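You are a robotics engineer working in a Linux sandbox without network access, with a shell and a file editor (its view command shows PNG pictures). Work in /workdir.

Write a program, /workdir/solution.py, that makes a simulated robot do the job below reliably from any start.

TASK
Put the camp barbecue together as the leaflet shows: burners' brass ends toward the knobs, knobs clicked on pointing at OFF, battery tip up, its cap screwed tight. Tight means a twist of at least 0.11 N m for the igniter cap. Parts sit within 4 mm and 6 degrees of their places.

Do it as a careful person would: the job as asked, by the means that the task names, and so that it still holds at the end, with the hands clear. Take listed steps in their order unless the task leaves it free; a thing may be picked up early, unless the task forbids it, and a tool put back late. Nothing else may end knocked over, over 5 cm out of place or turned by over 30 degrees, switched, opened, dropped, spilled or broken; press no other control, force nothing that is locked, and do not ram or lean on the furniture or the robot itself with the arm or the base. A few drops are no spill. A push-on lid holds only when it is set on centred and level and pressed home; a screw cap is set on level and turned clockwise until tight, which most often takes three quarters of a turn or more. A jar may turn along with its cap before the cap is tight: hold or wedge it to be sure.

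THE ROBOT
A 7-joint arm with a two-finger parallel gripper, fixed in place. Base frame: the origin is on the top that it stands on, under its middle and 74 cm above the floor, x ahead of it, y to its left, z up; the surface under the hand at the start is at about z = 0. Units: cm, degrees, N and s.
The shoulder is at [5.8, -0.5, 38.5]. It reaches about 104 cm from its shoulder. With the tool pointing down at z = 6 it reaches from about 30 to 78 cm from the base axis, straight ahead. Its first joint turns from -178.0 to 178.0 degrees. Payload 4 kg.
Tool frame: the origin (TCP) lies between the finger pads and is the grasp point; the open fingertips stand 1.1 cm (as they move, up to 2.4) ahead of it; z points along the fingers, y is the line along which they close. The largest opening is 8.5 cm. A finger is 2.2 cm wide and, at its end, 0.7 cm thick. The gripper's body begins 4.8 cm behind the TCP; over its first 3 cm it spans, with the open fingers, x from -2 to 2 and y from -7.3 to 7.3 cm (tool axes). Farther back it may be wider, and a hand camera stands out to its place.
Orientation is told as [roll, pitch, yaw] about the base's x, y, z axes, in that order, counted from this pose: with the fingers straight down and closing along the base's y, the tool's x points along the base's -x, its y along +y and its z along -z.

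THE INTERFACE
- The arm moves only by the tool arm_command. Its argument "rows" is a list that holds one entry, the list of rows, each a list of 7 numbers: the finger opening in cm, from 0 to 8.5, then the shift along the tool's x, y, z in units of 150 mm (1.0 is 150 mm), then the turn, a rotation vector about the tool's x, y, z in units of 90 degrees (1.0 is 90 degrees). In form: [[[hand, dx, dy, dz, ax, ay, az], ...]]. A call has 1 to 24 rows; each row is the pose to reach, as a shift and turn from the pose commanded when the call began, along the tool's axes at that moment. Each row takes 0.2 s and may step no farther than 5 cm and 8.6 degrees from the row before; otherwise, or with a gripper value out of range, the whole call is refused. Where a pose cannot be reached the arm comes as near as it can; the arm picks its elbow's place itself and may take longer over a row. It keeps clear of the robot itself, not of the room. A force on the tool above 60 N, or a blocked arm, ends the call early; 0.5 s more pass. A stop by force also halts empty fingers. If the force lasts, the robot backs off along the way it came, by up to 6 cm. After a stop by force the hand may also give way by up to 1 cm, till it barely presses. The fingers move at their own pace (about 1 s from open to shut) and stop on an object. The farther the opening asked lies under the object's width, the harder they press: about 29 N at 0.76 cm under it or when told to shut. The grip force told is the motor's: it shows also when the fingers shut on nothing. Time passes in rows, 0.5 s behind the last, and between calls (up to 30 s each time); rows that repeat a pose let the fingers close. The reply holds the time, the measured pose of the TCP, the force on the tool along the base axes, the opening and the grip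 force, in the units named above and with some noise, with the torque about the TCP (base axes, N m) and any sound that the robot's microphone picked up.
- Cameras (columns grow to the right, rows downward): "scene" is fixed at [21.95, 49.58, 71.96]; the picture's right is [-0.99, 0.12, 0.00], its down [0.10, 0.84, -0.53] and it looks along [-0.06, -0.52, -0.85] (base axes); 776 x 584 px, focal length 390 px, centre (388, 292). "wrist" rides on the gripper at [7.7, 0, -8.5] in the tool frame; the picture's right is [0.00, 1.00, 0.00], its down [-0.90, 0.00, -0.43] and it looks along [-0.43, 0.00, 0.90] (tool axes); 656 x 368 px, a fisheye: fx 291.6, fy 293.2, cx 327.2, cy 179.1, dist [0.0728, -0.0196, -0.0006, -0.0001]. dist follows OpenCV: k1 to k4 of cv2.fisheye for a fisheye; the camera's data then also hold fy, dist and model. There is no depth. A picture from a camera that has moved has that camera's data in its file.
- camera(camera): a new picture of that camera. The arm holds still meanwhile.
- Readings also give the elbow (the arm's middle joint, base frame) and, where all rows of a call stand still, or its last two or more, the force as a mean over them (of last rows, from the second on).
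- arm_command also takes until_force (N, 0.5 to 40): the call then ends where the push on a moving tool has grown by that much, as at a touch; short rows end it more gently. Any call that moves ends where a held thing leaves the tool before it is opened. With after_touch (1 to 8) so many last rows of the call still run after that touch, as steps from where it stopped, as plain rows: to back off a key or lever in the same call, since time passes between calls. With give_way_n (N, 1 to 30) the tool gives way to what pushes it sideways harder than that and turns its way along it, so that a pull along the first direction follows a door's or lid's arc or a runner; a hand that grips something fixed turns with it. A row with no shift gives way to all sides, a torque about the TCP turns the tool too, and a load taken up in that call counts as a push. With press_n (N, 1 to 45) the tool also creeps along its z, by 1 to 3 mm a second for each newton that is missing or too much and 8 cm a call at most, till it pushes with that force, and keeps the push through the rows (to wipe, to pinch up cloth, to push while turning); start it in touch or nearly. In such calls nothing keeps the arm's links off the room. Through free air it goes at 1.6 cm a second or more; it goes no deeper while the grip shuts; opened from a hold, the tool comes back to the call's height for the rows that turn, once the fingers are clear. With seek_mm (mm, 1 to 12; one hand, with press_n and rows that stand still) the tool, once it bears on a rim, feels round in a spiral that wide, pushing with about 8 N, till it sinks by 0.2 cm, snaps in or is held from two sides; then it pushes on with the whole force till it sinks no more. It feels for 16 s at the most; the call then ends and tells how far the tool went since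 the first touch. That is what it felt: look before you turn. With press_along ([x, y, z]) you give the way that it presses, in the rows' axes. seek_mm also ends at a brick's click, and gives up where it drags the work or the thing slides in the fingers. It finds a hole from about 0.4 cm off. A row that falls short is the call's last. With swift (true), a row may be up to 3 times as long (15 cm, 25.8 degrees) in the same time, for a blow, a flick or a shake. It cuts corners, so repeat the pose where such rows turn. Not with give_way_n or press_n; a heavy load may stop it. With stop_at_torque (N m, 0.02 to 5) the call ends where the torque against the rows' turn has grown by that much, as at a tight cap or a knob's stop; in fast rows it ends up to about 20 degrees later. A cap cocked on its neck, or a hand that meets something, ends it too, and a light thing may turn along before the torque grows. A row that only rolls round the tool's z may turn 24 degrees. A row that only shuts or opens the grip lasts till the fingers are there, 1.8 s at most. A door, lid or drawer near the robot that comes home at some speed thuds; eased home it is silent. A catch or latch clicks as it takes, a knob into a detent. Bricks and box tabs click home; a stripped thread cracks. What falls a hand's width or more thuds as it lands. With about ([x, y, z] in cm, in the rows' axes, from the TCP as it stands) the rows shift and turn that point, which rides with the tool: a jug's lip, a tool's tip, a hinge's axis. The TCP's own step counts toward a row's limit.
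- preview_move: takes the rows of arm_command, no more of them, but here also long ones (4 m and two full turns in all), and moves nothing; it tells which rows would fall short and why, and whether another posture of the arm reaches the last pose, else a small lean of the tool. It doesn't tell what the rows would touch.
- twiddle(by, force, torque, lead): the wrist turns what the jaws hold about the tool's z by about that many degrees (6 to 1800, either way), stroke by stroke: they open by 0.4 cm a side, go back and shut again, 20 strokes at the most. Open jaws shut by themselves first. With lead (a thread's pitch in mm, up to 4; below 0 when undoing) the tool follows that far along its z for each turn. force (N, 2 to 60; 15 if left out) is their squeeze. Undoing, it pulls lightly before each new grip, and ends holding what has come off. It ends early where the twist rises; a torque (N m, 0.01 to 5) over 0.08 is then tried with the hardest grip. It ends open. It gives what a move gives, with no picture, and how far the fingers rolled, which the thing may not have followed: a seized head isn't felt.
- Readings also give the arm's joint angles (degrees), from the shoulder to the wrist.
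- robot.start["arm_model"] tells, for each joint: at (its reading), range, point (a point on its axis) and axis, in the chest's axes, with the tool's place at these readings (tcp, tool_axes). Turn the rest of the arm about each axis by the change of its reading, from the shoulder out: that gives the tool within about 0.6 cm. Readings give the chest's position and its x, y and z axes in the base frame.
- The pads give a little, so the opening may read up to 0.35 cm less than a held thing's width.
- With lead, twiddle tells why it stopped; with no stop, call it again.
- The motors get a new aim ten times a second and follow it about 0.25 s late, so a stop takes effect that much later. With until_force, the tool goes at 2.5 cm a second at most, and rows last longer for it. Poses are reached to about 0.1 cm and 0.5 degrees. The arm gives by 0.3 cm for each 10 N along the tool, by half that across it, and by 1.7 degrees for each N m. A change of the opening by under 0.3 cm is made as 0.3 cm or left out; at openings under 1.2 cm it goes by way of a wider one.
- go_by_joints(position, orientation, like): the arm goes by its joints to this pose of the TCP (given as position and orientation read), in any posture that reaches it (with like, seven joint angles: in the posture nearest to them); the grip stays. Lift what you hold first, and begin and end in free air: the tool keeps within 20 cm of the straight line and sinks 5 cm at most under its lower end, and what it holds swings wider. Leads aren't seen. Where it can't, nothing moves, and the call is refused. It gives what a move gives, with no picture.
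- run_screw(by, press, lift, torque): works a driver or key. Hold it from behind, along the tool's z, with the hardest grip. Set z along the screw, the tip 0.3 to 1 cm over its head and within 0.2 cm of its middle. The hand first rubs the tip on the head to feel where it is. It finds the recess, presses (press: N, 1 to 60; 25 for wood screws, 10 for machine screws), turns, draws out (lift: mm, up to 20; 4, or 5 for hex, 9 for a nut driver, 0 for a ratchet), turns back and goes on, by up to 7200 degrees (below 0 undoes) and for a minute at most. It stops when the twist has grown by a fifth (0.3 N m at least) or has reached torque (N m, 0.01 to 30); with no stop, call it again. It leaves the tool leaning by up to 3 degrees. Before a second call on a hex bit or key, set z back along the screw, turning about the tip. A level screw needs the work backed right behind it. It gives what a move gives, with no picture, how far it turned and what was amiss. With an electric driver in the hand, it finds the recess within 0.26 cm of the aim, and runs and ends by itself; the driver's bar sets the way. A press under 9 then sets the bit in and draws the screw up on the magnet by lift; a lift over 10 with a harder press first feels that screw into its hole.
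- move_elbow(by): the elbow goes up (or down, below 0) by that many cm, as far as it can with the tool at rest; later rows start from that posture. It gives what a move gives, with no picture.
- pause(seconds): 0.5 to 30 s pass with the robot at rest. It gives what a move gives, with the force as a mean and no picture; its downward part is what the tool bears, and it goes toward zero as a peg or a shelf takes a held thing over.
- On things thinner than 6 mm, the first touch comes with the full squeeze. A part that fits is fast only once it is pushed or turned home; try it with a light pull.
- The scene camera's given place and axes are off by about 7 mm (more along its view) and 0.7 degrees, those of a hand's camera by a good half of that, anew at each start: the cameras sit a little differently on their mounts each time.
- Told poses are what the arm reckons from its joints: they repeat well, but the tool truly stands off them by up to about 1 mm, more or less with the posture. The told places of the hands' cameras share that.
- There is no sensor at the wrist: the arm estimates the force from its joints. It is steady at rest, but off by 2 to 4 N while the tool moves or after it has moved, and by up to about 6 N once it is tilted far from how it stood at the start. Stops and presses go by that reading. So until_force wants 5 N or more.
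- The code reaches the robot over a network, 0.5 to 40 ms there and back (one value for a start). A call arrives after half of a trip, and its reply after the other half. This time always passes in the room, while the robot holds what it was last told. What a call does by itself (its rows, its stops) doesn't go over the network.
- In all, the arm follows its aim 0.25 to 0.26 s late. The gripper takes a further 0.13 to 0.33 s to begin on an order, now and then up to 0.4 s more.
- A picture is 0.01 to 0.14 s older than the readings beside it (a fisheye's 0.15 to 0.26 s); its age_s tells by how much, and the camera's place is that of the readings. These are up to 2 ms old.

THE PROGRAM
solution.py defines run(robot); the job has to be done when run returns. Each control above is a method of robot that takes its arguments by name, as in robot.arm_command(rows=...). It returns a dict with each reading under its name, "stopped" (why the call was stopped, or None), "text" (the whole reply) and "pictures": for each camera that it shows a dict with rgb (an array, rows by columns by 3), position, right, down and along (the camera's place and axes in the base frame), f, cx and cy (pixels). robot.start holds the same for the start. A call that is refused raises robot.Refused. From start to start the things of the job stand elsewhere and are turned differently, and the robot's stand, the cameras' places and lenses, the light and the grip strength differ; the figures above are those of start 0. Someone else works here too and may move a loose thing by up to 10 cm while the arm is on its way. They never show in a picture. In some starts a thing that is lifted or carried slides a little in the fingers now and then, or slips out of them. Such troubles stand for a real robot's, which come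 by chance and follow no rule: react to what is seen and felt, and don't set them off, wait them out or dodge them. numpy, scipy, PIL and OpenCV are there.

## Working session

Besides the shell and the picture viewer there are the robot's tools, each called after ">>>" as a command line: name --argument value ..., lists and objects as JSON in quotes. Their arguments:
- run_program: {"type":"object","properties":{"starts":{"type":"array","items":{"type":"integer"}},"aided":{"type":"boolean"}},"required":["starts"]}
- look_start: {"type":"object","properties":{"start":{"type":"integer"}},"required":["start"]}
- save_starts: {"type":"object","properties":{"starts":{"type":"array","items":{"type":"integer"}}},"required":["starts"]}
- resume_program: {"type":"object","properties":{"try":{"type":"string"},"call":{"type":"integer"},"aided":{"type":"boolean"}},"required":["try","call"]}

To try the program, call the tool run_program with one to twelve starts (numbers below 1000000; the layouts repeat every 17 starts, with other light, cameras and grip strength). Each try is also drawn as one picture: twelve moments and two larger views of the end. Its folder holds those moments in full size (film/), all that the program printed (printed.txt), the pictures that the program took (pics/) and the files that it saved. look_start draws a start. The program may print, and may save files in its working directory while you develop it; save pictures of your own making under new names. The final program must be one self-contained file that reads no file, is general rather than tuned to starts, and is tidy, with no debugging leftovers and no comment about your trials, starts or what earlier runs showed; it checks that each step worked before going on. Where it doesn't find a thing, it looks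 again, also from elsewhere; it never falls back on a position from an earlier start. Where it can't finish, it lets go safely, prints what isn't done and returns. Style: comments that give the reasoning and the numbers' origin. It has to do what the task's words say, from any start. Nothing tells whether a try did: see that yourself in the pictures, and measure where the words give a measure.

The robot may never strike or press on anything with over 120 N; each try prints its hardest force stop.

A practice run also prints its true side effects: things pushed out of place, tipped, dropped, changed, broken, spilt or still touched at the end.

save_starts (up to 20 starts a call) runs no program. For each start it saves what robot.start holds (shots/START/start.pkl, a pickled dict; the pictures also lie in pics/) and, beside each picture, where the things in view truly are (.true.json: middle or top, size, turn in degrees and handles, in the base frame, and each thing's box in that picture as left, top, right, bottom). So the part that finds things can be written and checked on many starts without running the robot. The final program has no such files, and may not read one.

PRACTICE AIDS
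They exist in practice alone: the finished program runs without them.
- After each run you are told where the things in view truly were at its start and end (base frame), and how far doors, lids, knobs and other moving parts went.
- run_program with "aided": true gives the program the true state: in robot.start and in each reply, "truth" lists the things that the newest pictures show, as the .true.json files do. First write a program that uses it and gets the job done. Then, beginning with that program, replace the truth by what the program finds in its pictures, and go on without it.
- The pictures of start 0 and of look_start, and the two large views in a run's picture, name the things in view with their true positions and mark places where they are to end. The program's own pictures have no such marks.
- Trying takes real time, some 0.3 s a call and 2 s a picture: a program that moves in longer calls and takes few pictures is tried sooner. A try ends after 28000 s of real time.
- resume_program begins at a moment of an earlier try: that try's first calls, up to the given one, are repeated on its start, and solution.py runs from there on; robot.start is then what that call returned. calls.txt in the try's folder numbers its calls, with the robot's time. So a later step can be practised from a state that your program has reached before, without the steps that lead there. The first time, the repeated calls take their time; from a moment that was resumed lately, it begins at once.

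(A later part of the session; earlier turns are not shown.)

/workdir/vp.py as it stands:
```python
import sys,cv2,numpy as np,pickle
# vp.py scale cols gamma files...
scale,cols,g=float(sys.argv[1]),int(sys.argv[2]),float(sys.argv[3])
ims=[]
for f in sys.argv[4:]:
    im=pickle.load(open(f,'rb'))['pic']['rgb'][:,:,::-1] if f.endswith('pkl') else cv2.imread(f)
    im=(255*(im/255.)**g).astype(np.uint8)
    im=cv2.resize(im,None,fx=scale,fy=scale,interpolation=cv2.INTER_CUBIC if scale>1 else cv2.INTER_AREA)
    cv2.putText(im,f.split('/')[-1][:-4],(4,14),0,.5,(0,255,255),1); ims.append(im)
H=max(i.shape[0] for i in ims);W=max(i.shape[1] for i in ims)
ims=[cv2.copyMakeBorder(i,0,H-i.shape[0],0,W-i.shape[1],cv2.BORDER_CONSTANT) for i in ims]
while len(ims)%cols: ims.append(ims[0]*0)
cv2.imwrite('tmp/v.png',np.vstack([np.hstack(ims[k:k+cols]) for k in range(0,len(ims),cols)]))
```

View /workdir/tmp/v.png

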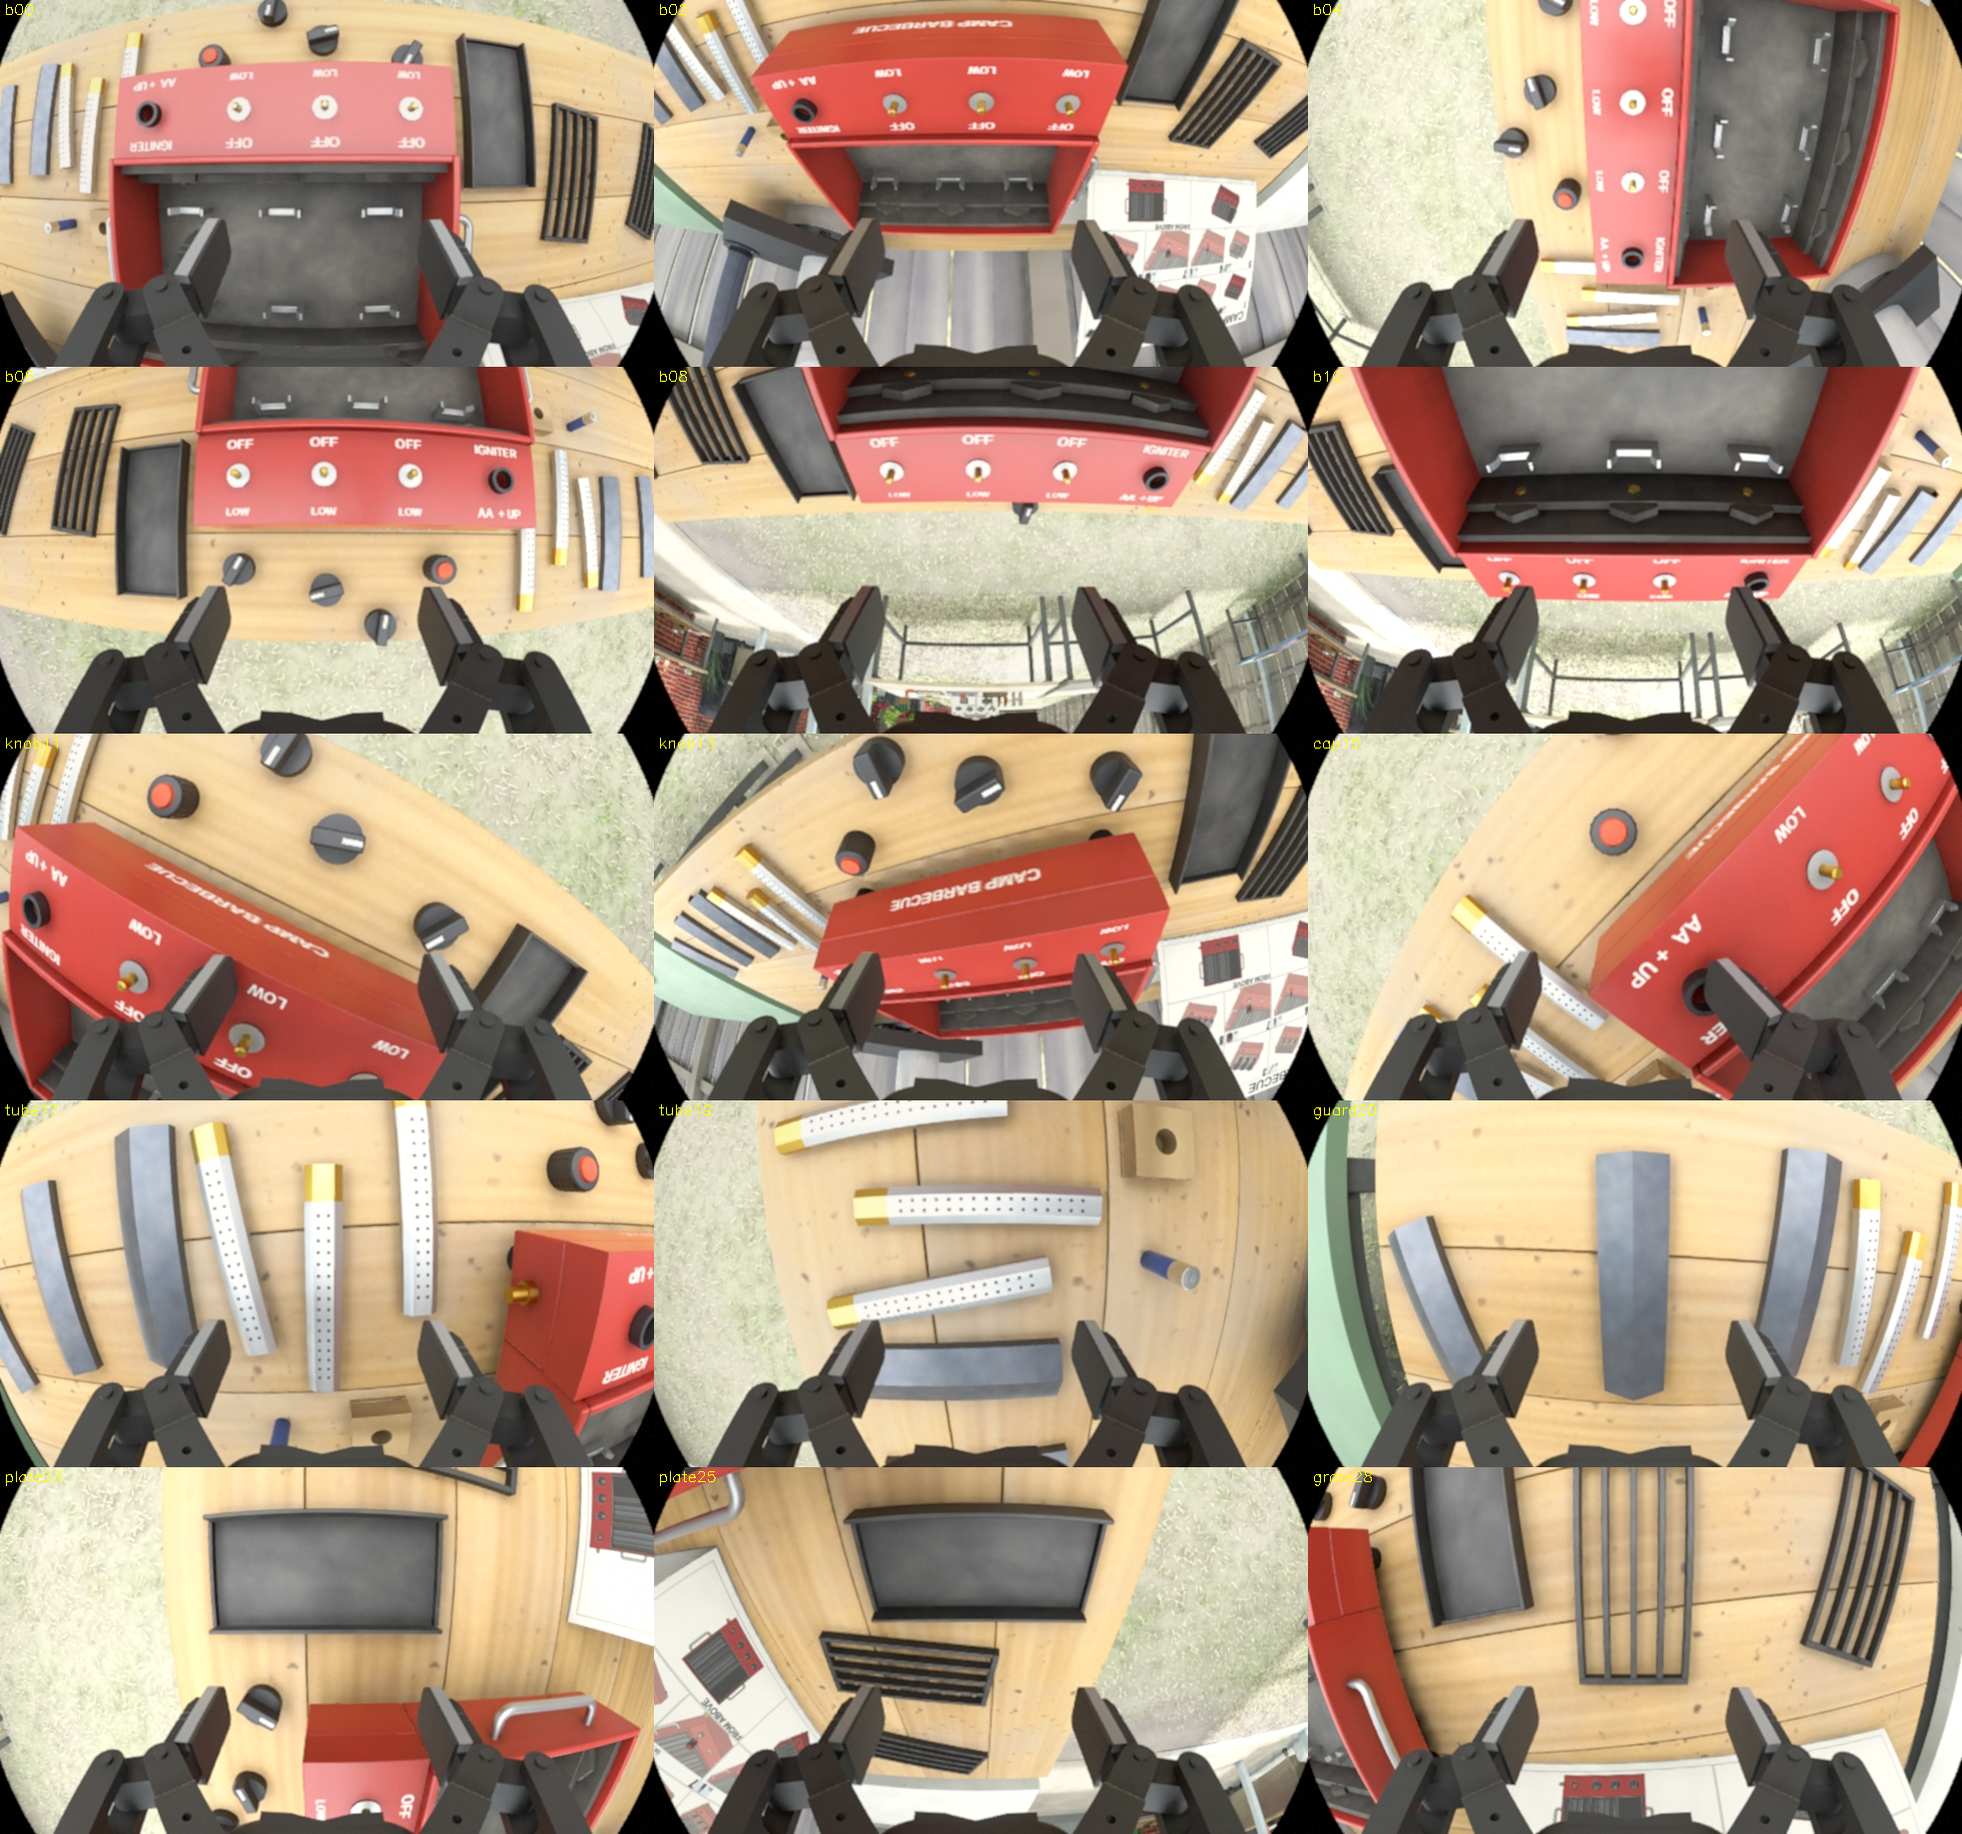

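```bash
cd /workdir && ls runs/005_start3/*.pkl; python vp.py 1.5 2 1.0 runs/005_start3/l*.pkl; cp tmp/v.png tmp/leaf.png; grep leaflet tmp/all.txt; cat runs/005_start3/solution.py | tail -30
```

```text
runs/005_start3/l2.pkl
runs/005_start3/l3.pkl
runs/005_start3/l5.pkl
runs/005_start3/l6.pkl
runs/005_start3/l8.pkl
     leaflet [71.7, -45.2, 13.3] [42.0, 19.3, 26.5] 133.0 0 {}
     leaflet [53.9, -41.7, 13.3] [42.0, 19.3, 26.5] 138.0 0 {}
     leaflet [60.8, -43.4, 13.3] [42.0, 19.3, 26.5] 144.0 0 {}
     leaflet [64.2, -39.2, 13.3] [42.0, 19.3, 26.5] 140.0 0 {}
     leaflet [56.5, -49.6, 13.3] [42.0, 19.3, 26.5] 140.0 0 {}
     leaflet [56.8, -50.3, 13.3] [42.0, 19.3, 26.5] 135.0 0 {}
     leaflet [62.9, -41.8, 13.3] [42.0, 19.3, 26.5] 138.0 0 {}
        o=a.take(a.r.go_by_joints(position=[float(x) for x in p],orientation=[float(x) for x in R2ori(R)],like=[float(x) for x in q]))
        print('jgo',np.round(p,1),np.round(q),round(e,2),'->',a.p,o['orientation'],a.q,o['stopped'],'t',o['t'])
    except a.r.Refused as ex:
        print('refused',np.round(p,1),np.round(q),e,ex)
CAMP=np.array([7.7,0,-8.5]); CAMR=np.array([[0,1,0],[-.903,0,-.43],[-.43,0,.903]]).T
def cam_pose(eye,target,up):
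    al=np.array(target,float)-eye; al/=np.linalg.norm(al)
    dn=-np.array(up,float); dn=dn-al*(dn@al); dn/=np.linalg.norm(dn)
    Rc=np.c_[np.cross(dn,al),dn,al]
    R=Rot.from_matrix(Rc@CAMR.T).as_matrix()
    return eye-R@CAMP,R
def run(robot):
    a=Arm(robot);k=Kin(robot.start)
    tr=robot.start['truth']
    l=[t for t in tr if t['name']=='leaflet'][0]
    c=np.array(l['centre']);L=rz(l['yaw'])
    n=-L[:,1]; u=L[:,0]
    jgo(a,k,[50,0,35],down(180))
    a.grip(0.0)
    first=True
    for i,(du,dz,dist) in enumerate([(0,14,30),(-10,20,19),(0,20,19),(10,20,19),(-10,13,19),(0,13,19),(10,13,19),(-10,6,22),(10,6,22)]):
        tgt=c+u*du+n*(6-dz*.3); tgt[2]=dz
        eye=tgt+dist*(n*.82+np.array([0,0,.57]))
        p,R=cam_pose(eye,tgt+[0,0,3],[0,0,-1])
        q,e=k.upright(p,R); print(i,p,q,e)
        if e>.1: continue
        if first: jgo(a,k,p,R); first=False
        else: a.move(p,R)
        a.move(p,R)
        a.snap(f'l{i}')
```

View /workdir/tmp/leaf.png

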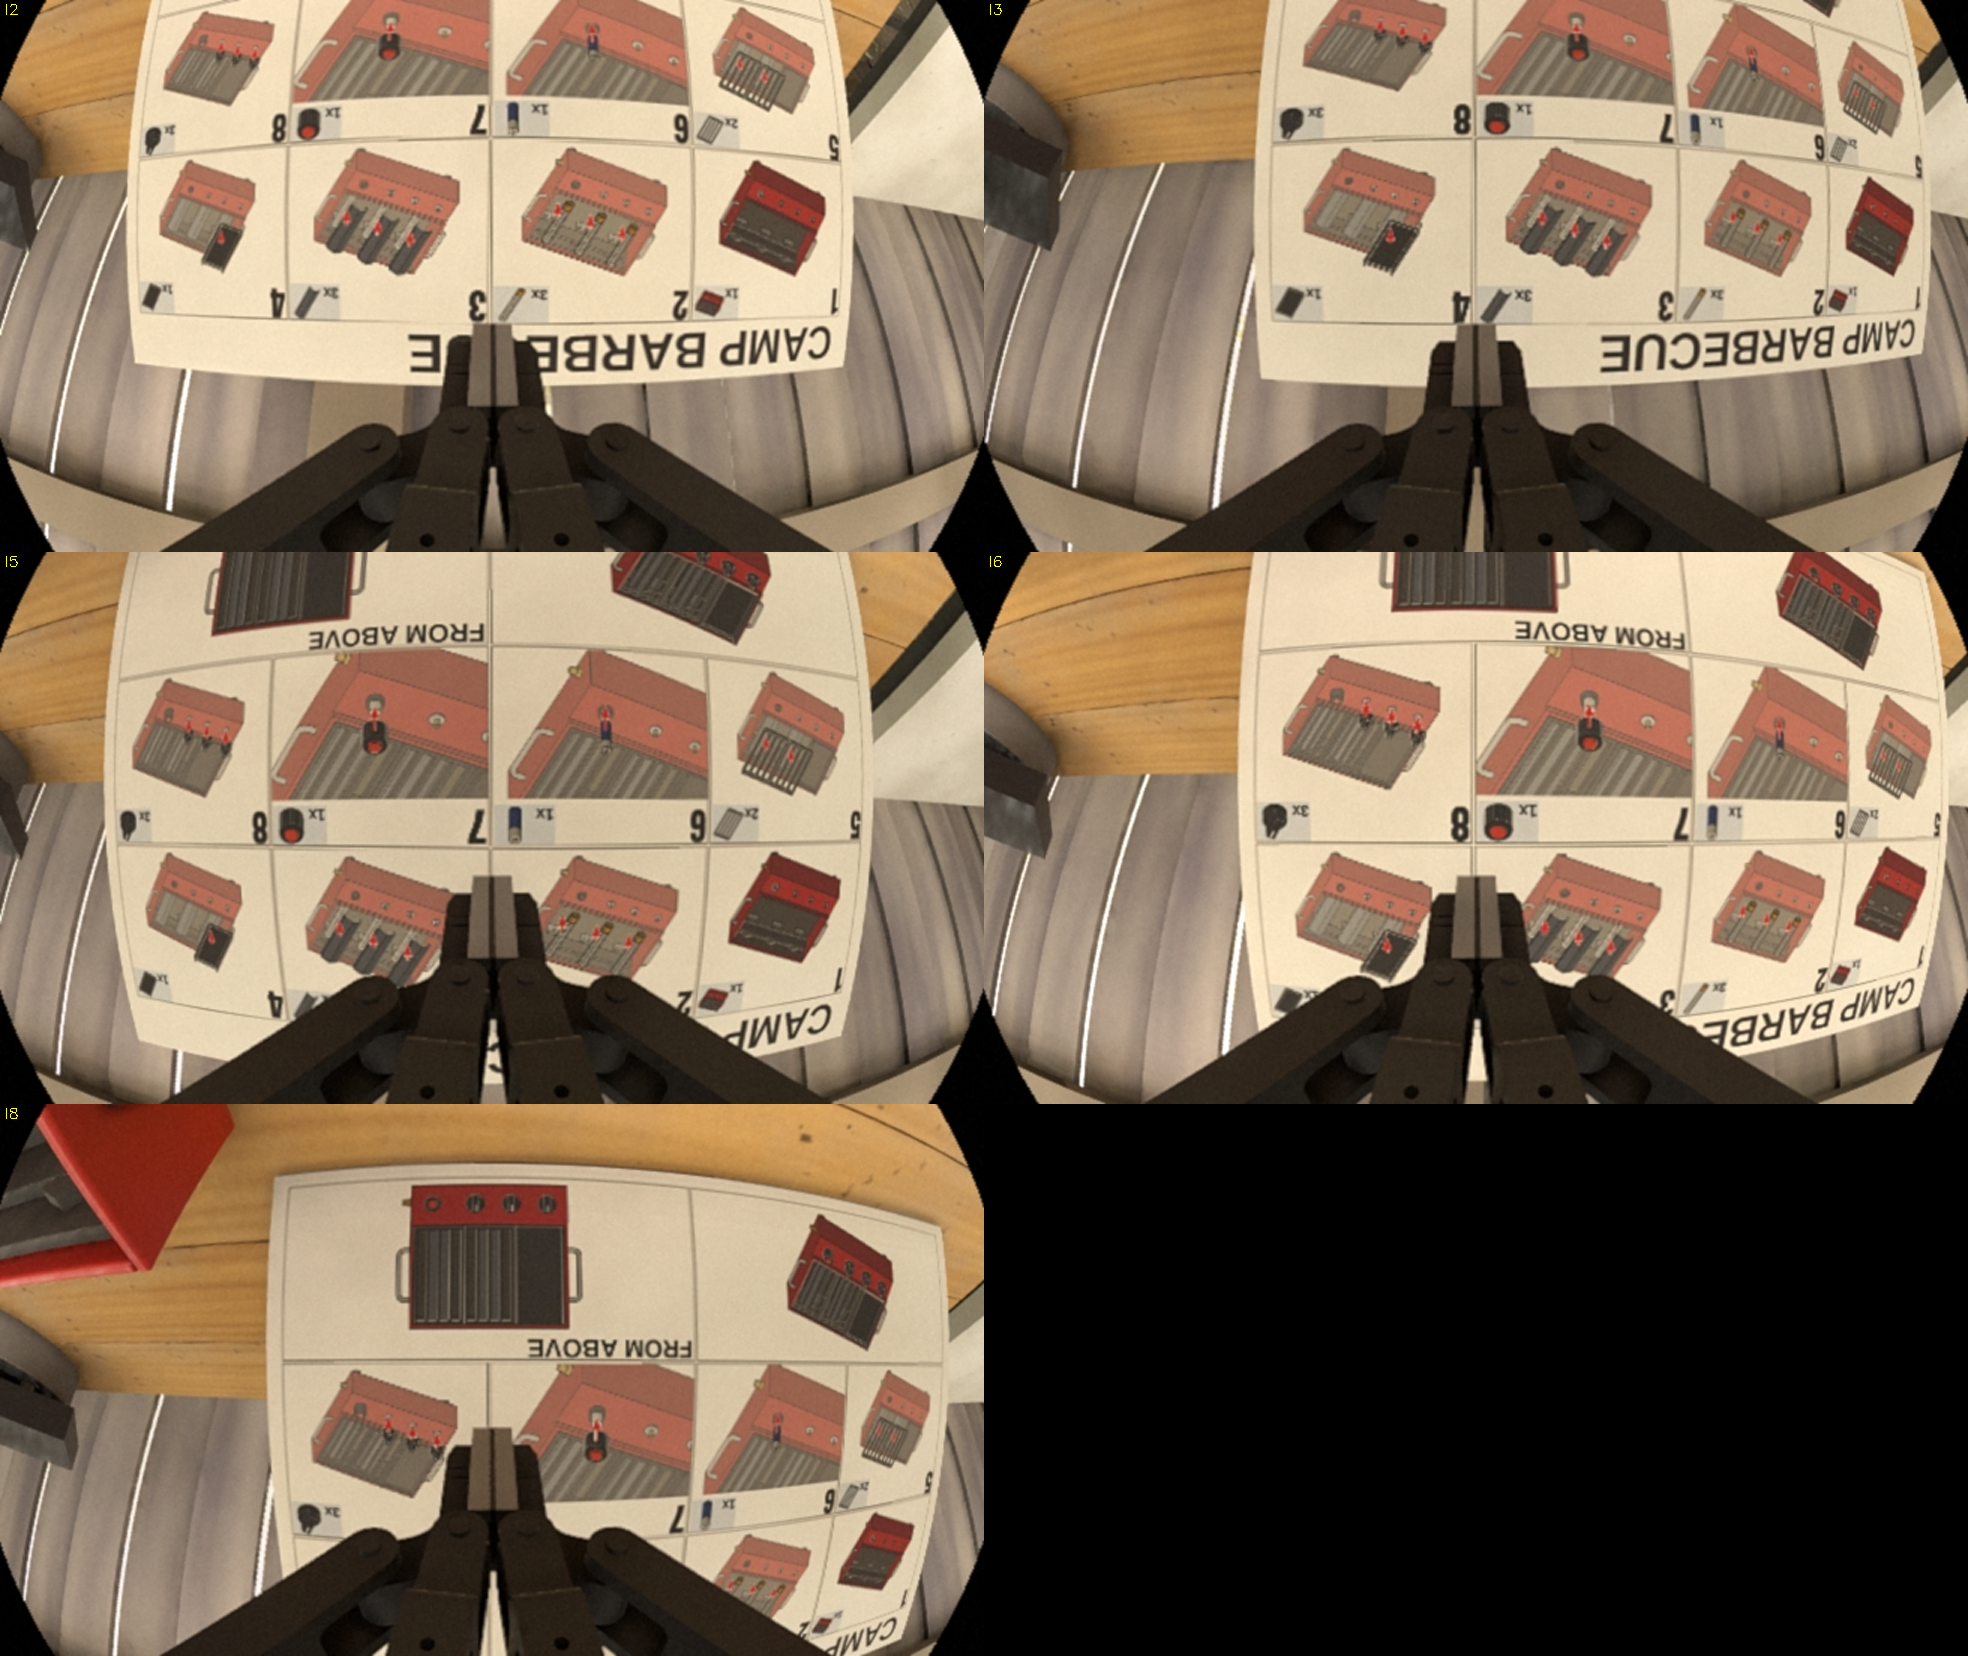

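```bash
mkdir -p /workdir/src && cd /workdir/src && cat > m0.py <<'EOF'
import numpy as np, cv2, pickle
from scipy.optimize import least_squares
from scipy.spatial.transform import Rotation

np.set_printoptions(precision=2,suppress=True,linewidth=170)
DOWN = np.diag([-1.0, 1.0, -1.0, 1.0])

def shift(x=0.0, y=0.0, z=0.0):
    T = np.eye(4); T[:3, 3] = x, y, z; return T
def spin(x=0.0, y=0.0, z=0.0):
    T = np.eye(4); T[:3, :3] = cv2.Rodrigues(np.radians([float(x), float(y), float(z)]))[0]; return T
inv = np.linalg.inv
def rotvec(T): return Rotation.from_matrix(T[:3, :3]).as_rotvec(degrees=True)
def heading(T): return np.degrees(np.arctan2(-T[0, 1], T[1, 1]))
def wrap(a): return (a + 180) % 360 - 180
def raised(T, z):
    T = T.copy(); T[2, 3] = z; return T

class Chain:
    def __init__(s,start):
        m=start['arm_model']; s.at=np.array(m['at']); s.rng=np.array(m['range'])
        c=np.array(start['chest position'])
        s.pt=np.array(m['point'])+c; s.ax=np.array(m['axis']); s.ax/=np.linalg.norm(s.ax,axis=1)[:,None]
        s.tcp=np.array(m['tcp'])+c; s.R=Rotation.from_matrix(np.array(m['tool_axes']).T).as_matrix()
    def fk(s,q):
        R=np.eye(3);t=np.zeros(3);P=[];A=[]
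        for i in range(7):
            P.append(R@s.pt[i]+t);A.append(R@s.ax[i])
            Ri=cv2.Rodrigues(s.ax[i]*np.radians(q[i]-s.at[i]))[0]
            t=t+R@(s.pt[i]-Ri@s.pt[i]);R=R@Ri
        return R@s.tcp+t,R@s.R,np.array(P),np.array(A)
    def solve(s,T):
        p,R=T[:3,3],T[:3,:3]
        az=np.degrees(np.arctan2(p[1],p[0]-6))
        q=np.array([az,35,0,85,0,60,(heading(T)-az)%360-180]);free=[0,1,3,4,5,6]
        for k in range(60):
            pp,RR,P,A=s.fk(q)
            e=np.r_[p-pp,20*Rotation.from_matrix(R@RR.T).as_rotvec()]
            if np.linalg.norm(e)<.01:break
            J=np.vstack([np.cross(A,pp-P).T,20*A.T])[:,free]
            dq=np.degrees(J.T@np.linalg.solve(J@J.T+1.0*np.eye(6),e))
            q[free]+=dq*min(1,20/np.abs(dq).max())
            q[6]=wrap(q[6])
            q[:6]=np.clip(q[:6],s.rng[:6,0],s.rng[:6,1])
        return q if np.linalg.norm(e)<.1 and abs(q[6])<170 else None

class Arm:
    def __init__(s,robot):
        s.robot=robot; s.hand=8.5; s.note(robot.start); s.aim=s.pose; s.chain=Chain(robot.start)
    def note(s,o):
        s.o=o
        T=np.eye(4); T[:3,:3]=Rotation.from_euler('xyz',o['orientation'],degrees=True).as_matrix()
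        s.pose=shift(*o['position'])@T@DOWN; s.q=np.array(o['joint angles']); s.width=o['width']; s.force=np.array(o['wrist_force'])
        return o
    def say(s,tag):
        o=s.o
        print(f"{tag} t{o['t']:.0f} p{s.pose[:3,3]} e{s.pose[:3,3]-s.aim[:3,3]} er{rotvec(s.pose@inv(s.aim))} F{s.force} M{np.array(o['torque'])} w{s.width} g{o['grip_force']} q{np.round(s.q).astype(int)}",o['stopped'] or '', [ (k,v) for k,v in o.items() if k not in ('stopped','text','t','position','orientation','wrist_force','torque','width','grip_force','joint angles','elbow',"joints allow a turn about the tool's z of",'chest position','chest axes','truth','pictures')] or '')
    def move(s,T,step=4.0,turn=8.0,hold=0,**kw):
        while True:
            D=inv(s.aim)@T; d,rv=D[:3,3],rotvec(D)
            n=int(max(1,np.ceil(np.linalg.norm(d)/step),np.ceil(np.linalg.norm(rv)/turn)))
            parts=np.minimum(np.arange(1,n+hold+1)/n,1)[:24]
            rows=[[s.hand,*(d*k/15).tolist(),*(rv*k/90).tolist()] for k in parts]
            o=s.note(s.robot.arm_command(rows=[rows],**kw))
            s.aim=s.aim@shift(*d*parts[-1])@spin(*rv*parts[-1])
            if o['stopped'] or 'press_n' in kw or 'give_way_n' in kw:
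                s.say('  stop'); s.aim=s.pose; return o['stopped']
            if parts[-1]==1: return None
    def rest(s,t=.5): s.note(s.robot.pause(seconds=t))
    def settle(s,T):
        s.move(T); s.rest()
        for _ in range(2):
            E=inv(s.pose)@T
            if np.linalg.norm(E[:3,3])<.07 and np.linalg.norm(rotvec(E))<.35: break
            s.aim=s.pose; s.move(T); s.rest()
    def grip(s,w):
        s.hand=float(w); s.note(s.robot.arm_command(rows=[[[s.hand,0,0,0,0,0,0]]]))
    def swing(s,T):
        q=s.chain.solve(T)
        o=Rotation.from_matrix((T@DOWN)[:3,:3]).as_euler('xyz',degrees=True)
        s.note(s.robot.go_by_joints(position=T[:3,3].tolist(),orientation=o.tolist(),like=q.tolist()))
        s.aim=T
    def travel(s,T,z=22):
        if s.aim[2,3]<z-1: s.move(raised(s.aim,z))
        s.swing(raised(T,max(z,T[2,3])))
        s.settle(T)
    def snap(s,name,cam='wrist'):
        o=s.robot.camera(camera=cam)
        pickle.dump(dict(pic=o['pictures'][cam],T=s.pose,w=s.width,truth=o.get('truth')),open(name+'.pkl','wb'))
        return o.get('truth')
def tpose(t): return shift(*t['centre'][:2])@spin(z=t['yaw'])
def things(tr,name): return [t for t in tr if t['name']==name]
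EOF
cat > e1.py <<'EOF'
def run(robot):
    a=Arm(robot); tr=robot.start['truth']
    B=tpose(things(tr,'camp barbecue')[0])@shift(y=3.6)
    n=0
    for t,x in zip(things(tr,'burner tube')[::-1],(0,-9,9)):
        P=tpose(t)@shift(z=.8)
        for flip in (90,-90):
            G=shift(z=1.85)@spin(z=flip)@DOWN
            goal=B@shift(x,0,5.25)@spin(y=-np.sign(x)*8)@G
            if a.chain.solve(P@G) is not None and a.chain.solve(goal) is not None: break
        a.grip(3.6)
        a.travel(shift(z=6)@P@G); a.say('over'); a.snap(f't{n}a')
        a.settle(shift(z=2)@P@G); a.move(P@G,step=.5,until_force=8); a.say('down')
        a.grip(0); a.say('shut'); a.snap(f't{n}b')
        a.move(shift(z=6)@P@G,step=2); a.snap(f't{n}c')
        a.travel(raised(goal,17)); a.say('hover'); a.snap(f't{n}d')
        a.settle(shift(z=1.5)@goal); a.say('near'); a.snap(f't{n}e')
        a.move(shift(z=-.8)@goal,step=.2,until_force=6); a.say('touch'); a.rest(); a.say('rest')
        print('goal',goal[:3,3])
        a.grip(3.0); a.say('open'); a.snap(f't{n}f')
        a.move(raised(a.aim,17),step=2); a.say('up'); tt=a.snap(f't{n}g')
        for u in things(tt,'burner tube'): print(u, (inv(B)@np.r_[u['centre'],1])[:3])
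        n+=1
EOF
cat m0.py e1.py > ../solution.py
```

```text
(no output)
```

>>> run_program --starts '[4]' --aided true

```text
start 4: the program ran to its end; ended at 89 s after 80 calls; force stops 0; side effects: none; picture: runs/009_start4/film.png
truly, at the start (base frame, cm): camp barbecue middle [47.1, 1.8, 5.5], turned 135.0 degrees; burner tube middle [43.7, 26.8, 0.8], turned 136.0 degrees; burner tube middle [35.7, 27.2, 0.8], turned 131.0 degrees; burner tube middle [34.1, 33.3, 0.8], turned 142.0 degrees; flame guard middle [29.8, 37.5, 1.1], turned 134.0 degrees; flame guard middle [20.8, 44.5, 1.1], turned 138.0 degrees; flame guard middle [7.7, 51.7, 1.1], turned -26.0 degrees; griddle plate middle [72.5, -6.7, 1.1], turned 135.0 degrees; grill grate middle [76.2, -20.8, 0.6], turned -53.0 degrees; grill grate middle [90.3, -36.3, 0.6], turned -67.0 degrees; igniter battery middle [24.5, 22.0, 2.5], turned -56.0 degrees; gas knob middle [68.6, 4.8, 1.4], turned 102.0 degrees; gas knob middle [63.5, 12.9, 1.4], turned -119.0 degrees; gas knob middle [62.2, 19.7, 1.4], turned 128.0 degrees; igniter cap middle [53.5, 19.8, 1.5], turned -70.0 degrees; battery block middle [30.1, 16.6, 1.1], turned 135.0 degrees
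truly, at the end (base frame, cm): camp barbecue middle [47.1, 1.8, 5.5], turned 135.0 degrees; burner tube middle [38.1, 5.6, 5.2], turned 135.0 degrees; burner tube middle [51.0, -7.1, 5.2], turned 135.0 degrees; burner tube middle [44.5, -0.8, 5.2], turned 135.0 degrees; flame guard middle [29.8, 37.5, 1.1], turned 134.0 degrees; flame guard middle [20.8, 44.5, 1.1], turned 138.0 degrees; flame guard middle [7.7, 51.7, 1.1], turned -26.0 degrees; griddle plate middle [72.5, -6.7, 1.1], turned 135.0 degrees; grill grate middle [76.2, -20.8, 0.6], turned -53.0 degrees; grill grate middle [90.3, -36.3, 0.6], turned -67.0 degrees; igniter battery middle [24.5, 22.0, 2.5], turned -56.0 degrees; gas knob middle [68.6, 4.8, 1.4], turned 102.0 degrees; gas knob middle [63.5, 12.9, 1.4], turned -119.0 degrees; gas knob middle [62.2, 19.7, 1.4], turned 128.0 degrees; igniter cap middle [53.5, 19.8, 1.5], turned -70.0 degrees; battery block middle [30.1, 16.6, 1.1], turned 135.0 degrees
[ 35  55   0 103   0  22  10]  
shut t73 p[43.7  26.82  2.62] e[ 0.    0.02 -0.03] er[-0.07  0.07 -0.  ] F[0.7 1.1 0.2] M[-0.2   0.09  0.01] w2.21 g41.9 q[ 35  55   0 103   0  22  10]  [('mean force', [0.68, 1.14, 0.22])]
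hover t80 p[38.34  5.43 17.01] e[-0.03 -0.01  0.01] er[ 0.   -0.14  0.1 ] F[ 1.2 -1.2 -1.5] M[0.03 0.15 0.04] w2.21 g41.8 q[  2  29  -2 122  -9  34  49]  [('mean force', [1.14, -1.0, -1.26])]
near t82 p[38.4   5.44  8.61] e[0.03 0.   0.03] er[ 0.   -0.14  0.1 ] F[ 0.6 -0.2 -2.3] M[-0.08  0.06 -0.03] w2.21 g41.8 q[  0  42  -4 124 -10  19  51]  [('mean force', [0.7, -0.01, -2.16])]
  stop t85 p[38.39  5.44  7.08] e[0.02 0.   0.8 ] er[0.  0.  0.1] F[ 0.6 -1.2  0.6] M[-0.01 -0.11 -0.14] w2.21 g41.2 q[  0  45  -5 124 -10  17  51] stopped in row 9: the force on the tool changed by as much as was asked; the commanded pose now lies on the row's line, as far along as the tool got [('stopped in row 9', "the force on the tool changed by as much as was asked; the commanded pose now lies on the row's line, as far along as the tool got")]
touch t85 p[38.39  5.44  7.08] e[0. 0. 0.] er[ 0. -0.  0.] F[ 0.6 -1.2  0.6] M[-0.01 -0.11 -0.14] w2.21 g41.2 q[  0  45  -5 124 -10  17  51] stopped in row 9: the force on the tool changed by as much as was asked; the commanded pose now lies on the row's line, as far along as the tool got [('stopped in row 9', "the force on the tool changed by as much as was asked; the commanded pose now lies on the row's line, as far along as the tool got")]
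rest t86 p[38.39  5.43  7.08] e[ 0.   -0.01  0.  ] er[ 0. -0.  0.] F[ 0.6 -1.1  0.5] M[-0.04 -0.11 -0.13] w2.21 g42.4 q[  0  45  -5 124 -10  17  51]  [('mean force', [0.57, -1.06, 0.45])]
goal [38.37  5.44  7.08]
open t87 p[38.39  5.43  7.07] e[ 0.   -0.01 -0.01] er[ 0. -0.  0.] F[ 0.6 -1.3  0.4] M[ 0.01 -0.17 -0.12] w3.01 g0.0 q[  0  45  -5 124 -10  17  51]  [('mean force', [0.57, -1.19, 0.17])]
up t89 p[38.41  5.44 17.04] e[0.02 0.   0.04] er[ 0.   -0.14 -0.  ] F[ 1.4  0.3 -1.2] M[-0.16  0.13 -0.03] w3.01 g0.1 q[  1  29  -3 122  -8  34  48]  
{'name': 'burner tube', 'centre': [38.1, 5.6, 5.2], 'size': [2.2, 14.6, 1.6], 'yaw': 135.0, 'tilt': 0, 'foot_top_z': [4.4, 6.0]} [9.05 0.08 5.2 ]
{'name': 'burner tube', 'centre': [51.0, -7.1, 5.2], 'size': [2.2, 14.6, 1.6], 'yaw': 135.0, 'tilt': 0, 'foot_top_z': [4.4, 6.0]} [-9.05 -0.06  5.2 ]
{'name': 'burner tube', 'centre': [44.5, -0.8, 5.2], 'size': [2.2, 14.6, 1.6], 'yaw': 135.0, 'tilt': 0, 'foot_top_z': [4.4, 6.0]} [0.   0.08 5.2 ]
```

```bash
cd /workdir && cut -c1-170 runs/009_start4/printed.txt; python vp.py 1 3 0.8 runs/009_start4/t0{a,b,d,e,f,g}.pkl runs/009_start4/t1{b,e,f}.pkl runs/009_start4/t2{e,f,g}.pkl
```

```text
over t11 p[34.08 33.3   8.67] e[-0.02 -0.    0.02] er[-0.02  0.14  0.1 ] F[ 0.8 -0.6 -0.6] M[-0.03  0.07 -0.07] w3.65 g0.0 q[ 50  46   1 109  -1  26   4]  [('mean force',
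down t15 p[34.12 33.31  2.63] e[ 0.02  0.01 -0.02] er[-0.02  0.14  0.1 ] F[ 2.4  0.3 -0.7] M[-0.05  0.2   0.03] w3.65 g0.0 q[ 50  54   0 108  -1  18   4]  
shut t16 p[34.13 33.32  2.65] e[0.03 0.02 0.  ] er[-0.02  0.14  0.1 ] F[ 2.4  0.2 -0.5] M[-0.02  0.2   0.03] w2.21 g41.3 q[ 50  54   0 108  -1  18   4]  [('mean force', [
hover t24 p[44.53 -0.7  17.02] e[-0.02  0.05  0.02] er[-0.21 -0.07  0.2 ] F[ 0.   0.9 -2.2] M[-0.36 -0.11  0.04] w2.21 g41.1 q[ -1  31   0 117   0  32  46]  [('mean force
near t26 p[44.53 -0.74  8.63] e[-0.02  0.01  0.03] er[-0.21 -0.07  0.2 ] F[ 1.5  0.1 -0.1] M[-0.1   0.18 -0.01] w2.21 g41.7 q[ -1  43   0 119   1  18  46]  [('mean force'
  stop t29 p[44.53 -0.75  7.27] e[-0.02 -0.    0.97] er[-0.21 -0.07  0.2 ] F[0.5 1.  0.4] M[-0.16  0.05 -0.08] w2.21 g42.2 q[ -1  45   0 119   1  16  46] stopped in row 1
touch t29 p[44.53 -0.75  7.27] e[0. 0. 0.] er[-0. -0.  0.] F[0.5 1.  0.4] M[-0.16  0.05 -0.08] w2.21 g42.2 q[ -1  45   0 119   1  16  46] stopped in row 10: the force on 
rest t30 p[44.54 -0.75  7.27] e[0.01 0.   0.  ] er[-0. -0.  0.] F[0.5 0.7 0.1] M[-0.13  0.05 -0.08] w2.21 g41.9 q[ -1  45   0 119   1  16  46]  [('mean force', [0.47, 0.8
goal [44.55 -0.75  7.1 ]
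open t31 p[44.54 -0.75  7.26] e[ 0.01  0.   -0.01] er[-0. -0.  0.] F[ 0.8  0.9 -0.1] M[-0.13  0.04 -0.08] w3.01 g0.1 q[ -1  45   0 119   1  16  46]  [('mean force', [0.74
up t32 p[44.57 -0.8  17.  ] e[ 0.04 -0.05  0.  ] er[-0.07 -0.07  0.  ] F[ 0.4 -0.7 -1.3] M[0.05 0.03 0.07] w3.01 g0.0 q[ -2  31  -1 117   1  32  45]  
{'name': 'burner tube', 'centre': [43.7, 26.8, 0.8], 'size': [2.2, 14.6, 1.6], 'yaw': 136.0, 'tilt': 0, 'foot_top_z': [0.0, 1.6]} [ 20.08 -18.87   0.8 ]
{'name': 'burner tube', 'centre': [35.7, 27.2, 0.8], 'size': [2.2, 14.6, 1.6], 'yaw': 131.0, 'tilt': 0, 'foot_top_z': [0.0, 1.6]} [ 26.02 -13.5    0.8 ]
{'name': 'burner tube', 'centre': [44.5, -0.8, 5.2], 'size': [2.2, 14.6, 1.6], 'yaw': 135.0, 'tilt': 0, 'foot_top_z': [4.4, 6.0]} [0.   0.08 5.2 ]
over t40 p[35.69 27.21  8.64] e[-0.01  0.01 -0.01] er[-0.22 -0.06 -0.1 ] F[-0.1  0.  -1.4] M[-0.09  0.03  0.  ] w3.6 g0.0 q[ 42  44   0 115   2  21  -3]  [('mean force', 
down t43 p[35.71 27.17  2.63] e[ 0.01 -0.03 -0.02] er[-0.22 -0.06 -0.1 ] F[ 0.4  1.3 -1. ] M[-0.32 -0.06  0.02] w3.6 g0.1 q[ 42  52   0 115   2  13  -3]  
shut t45 p[35.72 27.18  2.65] e[ 0.02 -0.02 -0.  ] er[-0.22 -0.06 -0.1 ] F[ 0.6  1.5 -0.8] M[-0.3  -0.02  0.01] w2.21 g42.0 q[ 42  52   0 115   2  13  -3]  [('mean force'
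hover t52 p[50.74 -6.93 17.02] e[ 0.   -0.    0.02] er[ 0.07 -0.07 -0.2 ] F[-0.6  0.4 -2.2] M[-0.2  -0.18 -0.08] w2.21 g41.8 q[ -4  34   2 110   8  29  43]  [('mean force
near t55 p[50.7  -6.9   8.59] e[-0.04  0.03  0.01] er[ 0.07 -0.07 -0.2 ] F[ 1.   0.1 -1.8] M[-0.15  0.06 -0.01] w2.21 g41.6 q[ -3  45   3 112  10  17  41]  [('mean force'
  stop t57 p[50.76 -6.92  7.09] e[0.02 0.01 0.81] er[-0.  -0.  -0.2] F[ 0.4 -0.5  0.1] M[0.02 0.   0.07] w2.21 g41.5 q[ -3  47   4 112  10  15  41] stopped in row 10: the
touch t57 p[50.76 -6.92  7.09] e[0. 0. 0.] er[ 0.  0. -0.] F[ 0.4 -0.5  0.1] M[0.02 0.   0.07] w2.21 g41.5 q[ -3  47   4 112  10  15  41] stopped in row 10: the force on 
rest t58 p[50.76 -6.92  7.09] e[0. 0. 0.] er[ 0.  0. -0.] F[ 0.4 -0.7 -0.1] M[0.04 0.   0.08] w2.21 g41.3 q[ -3  47   4 112  10  15  41]  [('mean force', [0.51, -0.47, -0
goal [50.74 -6.93  7.08]
open t59 p[50.76 -6.92  7.08] e[ 0.    0.   -0.01] er[ 0.  0. -0.] F[ 0.1 -0.6 -0.6] M[ 0.07 -0.1   0.06] w3.01 g0.0 q[ -3  47   4 112  10  15  41]  [('mean force', [0.23
up t61 p[50.66 -6.89 16.97] e[-0.1   0.03 -0.03] er[ 0.07 -0.07 -0.1 ] F[ 0.7  0.7 -1.4] M[-0.24 -0.09 -0.04] w3.01 g0.1 q[ -5  34   1 111   9  29  42]  
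{'name': 'burner tube', 'centre': [43.7, 26.8, 0.8], 'size': [2.2, 14.6, 1.6], 'yaw': 136.0, 'tilt': 0, 'foot_top_z': [0.0, 1.6]} [ 20.08 -18.87   0.8 ]
{'name': 'burner tube', 'centre': [51.0, -7.1, 5.2], 'size': [2.2, 14.6, 1.6], 'yaw': 135.0, 'tilt': 0, 'foot_top_z': [4.4, 6.0]} [-9.05 -0.06  5.2 ]
{'name': 'burner tube', 'centre': [44.5, -0.8, 5.2], 'size': [2.2, 14.6, 1.6], 'yaw': 135.0, 'tilt': 0, 'foot_top_z': [4.4, 6.0]} [0.   0.08 5.2 ]
over t68 p[43.69 26.76  8.66] e[-0.01 -0.04  0.01] er[-0.07  0.07 -0.  ] F[-0.1  1.2 -0.4] M[-0.31 -0.17  0.06] w3.6 g0.1 q[ 35  47   0 104   0  29  10]  [('mean force', 
down t71 p[43.71 26.82  2.61] e[ 0.01  0.02 -0.04] er[-0.07  0.07 -0.  ] F[0.6 1.2 0. ] M[-0.22  0.09  0.01] w3.6 g0.0 q[ 35  55   0 103   0  22  10]  
shut t73 p[43.7  26.82  2.62] e[ 0.    0.02 -0.03] er[-0.07  0.07 -0.  ] F[0.7 1.1 0.2] M[-0.2   0.09  0.01] w2.21 g41.9 q[ 35  55   0 103   0  22  10]  [('mean force', [
hover t80 p[38.34  5.43 17.01] e[-0.03 -0.01  0.01] er[ 0.   -0.14  0.1 ] F[ 1.2 -1.2 -1.5] M[0.03 0.15 0.04] w2.21 g41.8 q[  2  29  -2 122  -9  34  49]  [('mean force', 
near t82 p[38.4   5.44  8.61] e[0.03 0.   0.03] er[ 0.   -0.14  0.1 ] F[ 0.6 -0.2 -2.3] M[-0.08  0.06 -0.03] w2.21 g41.8 q[  0  42  -4 124 -10  19  51]  [('mean force', [
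  stop t85 p[38.39  5.44  7.08] e[0.02 0.   0.8 ] er[0.  0.  0.1] F[ 0.6 -1.2  0.6] M[-0.01 -0.11 -0.14] w2.21 g41.2 q[  0  45  -5 124 -10  17  51] stopped in row 9: the 
touch t85 p[38.39  5.44  7.08] e[0. 0. 0.] er[ 0. -0.  0.] F[ 0.6 -1.2  0.6] M[-0.01 -0.11 -0.14] w2.21 g41.2 q[  0  45  -5 124 -10  17  51] stopped in row 9: the force o
rest t86 p[38.39  5.43  7.08] e[ 0.   -0.01  0.  ] er[ 0. -0.  0.] F[ 0.6 -1.1  0.5] M[-0.04 -0.11 -0.13] w2.21 g42.4 q[  0  45  -5 124 -10  17  51]  [('mean force', [0.5
goal [38.37  5.44  7.08]
open t87 p[38.39  5.43  7.07] e[ 0.   -0.01 -0.01] er[ 0. -0.  0.] F[ 0.6 -1.3  0.4] M[ 0.01 -0.17 -0.12] w3.01 g0.0 q[  0  45  -5 124 -10  17  51]  [('mean force', [0.57
up t89 p[38.41  5.44 17.04] e[0.02 0.   0.04] er[ 0.   -0.14 -0.  ] F[ 1.4  0.3 -1.2] M[-0.16  0.13 -0.03] w3.01 g0.1 q[  1  29  -3 122  -8  34  48]  
{'name': 'burner tube', 'centre': [38.1, 5.6, 5.2], 'size': [2.2, 14.6, 1.6], 'yaw': 135.0, 'tilt': 0, 'foot_top_z': [4.4, 6.0]} [9.05 0.08 5.2 ]
{'name': 'burner tube', 'centre': [51.0, -7.1, 5.2], 'size': [2.2, 14.6, 1.6], 'yaw': 135.0, 'tilt': 0, 'foot_top_z': [4.4, 6.0]} [-9.05 -0.06  5.2 ]
{'name': 'burner tube', 'centre': [44.5, -0.8, 5.2], 'size': [2.2, 14.6, 1.6], 'yaw': 135.0, 'tilt': 0, 'foot_top_z': [4.4, 6.0]} [0.   0.08 5.2 ]
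```

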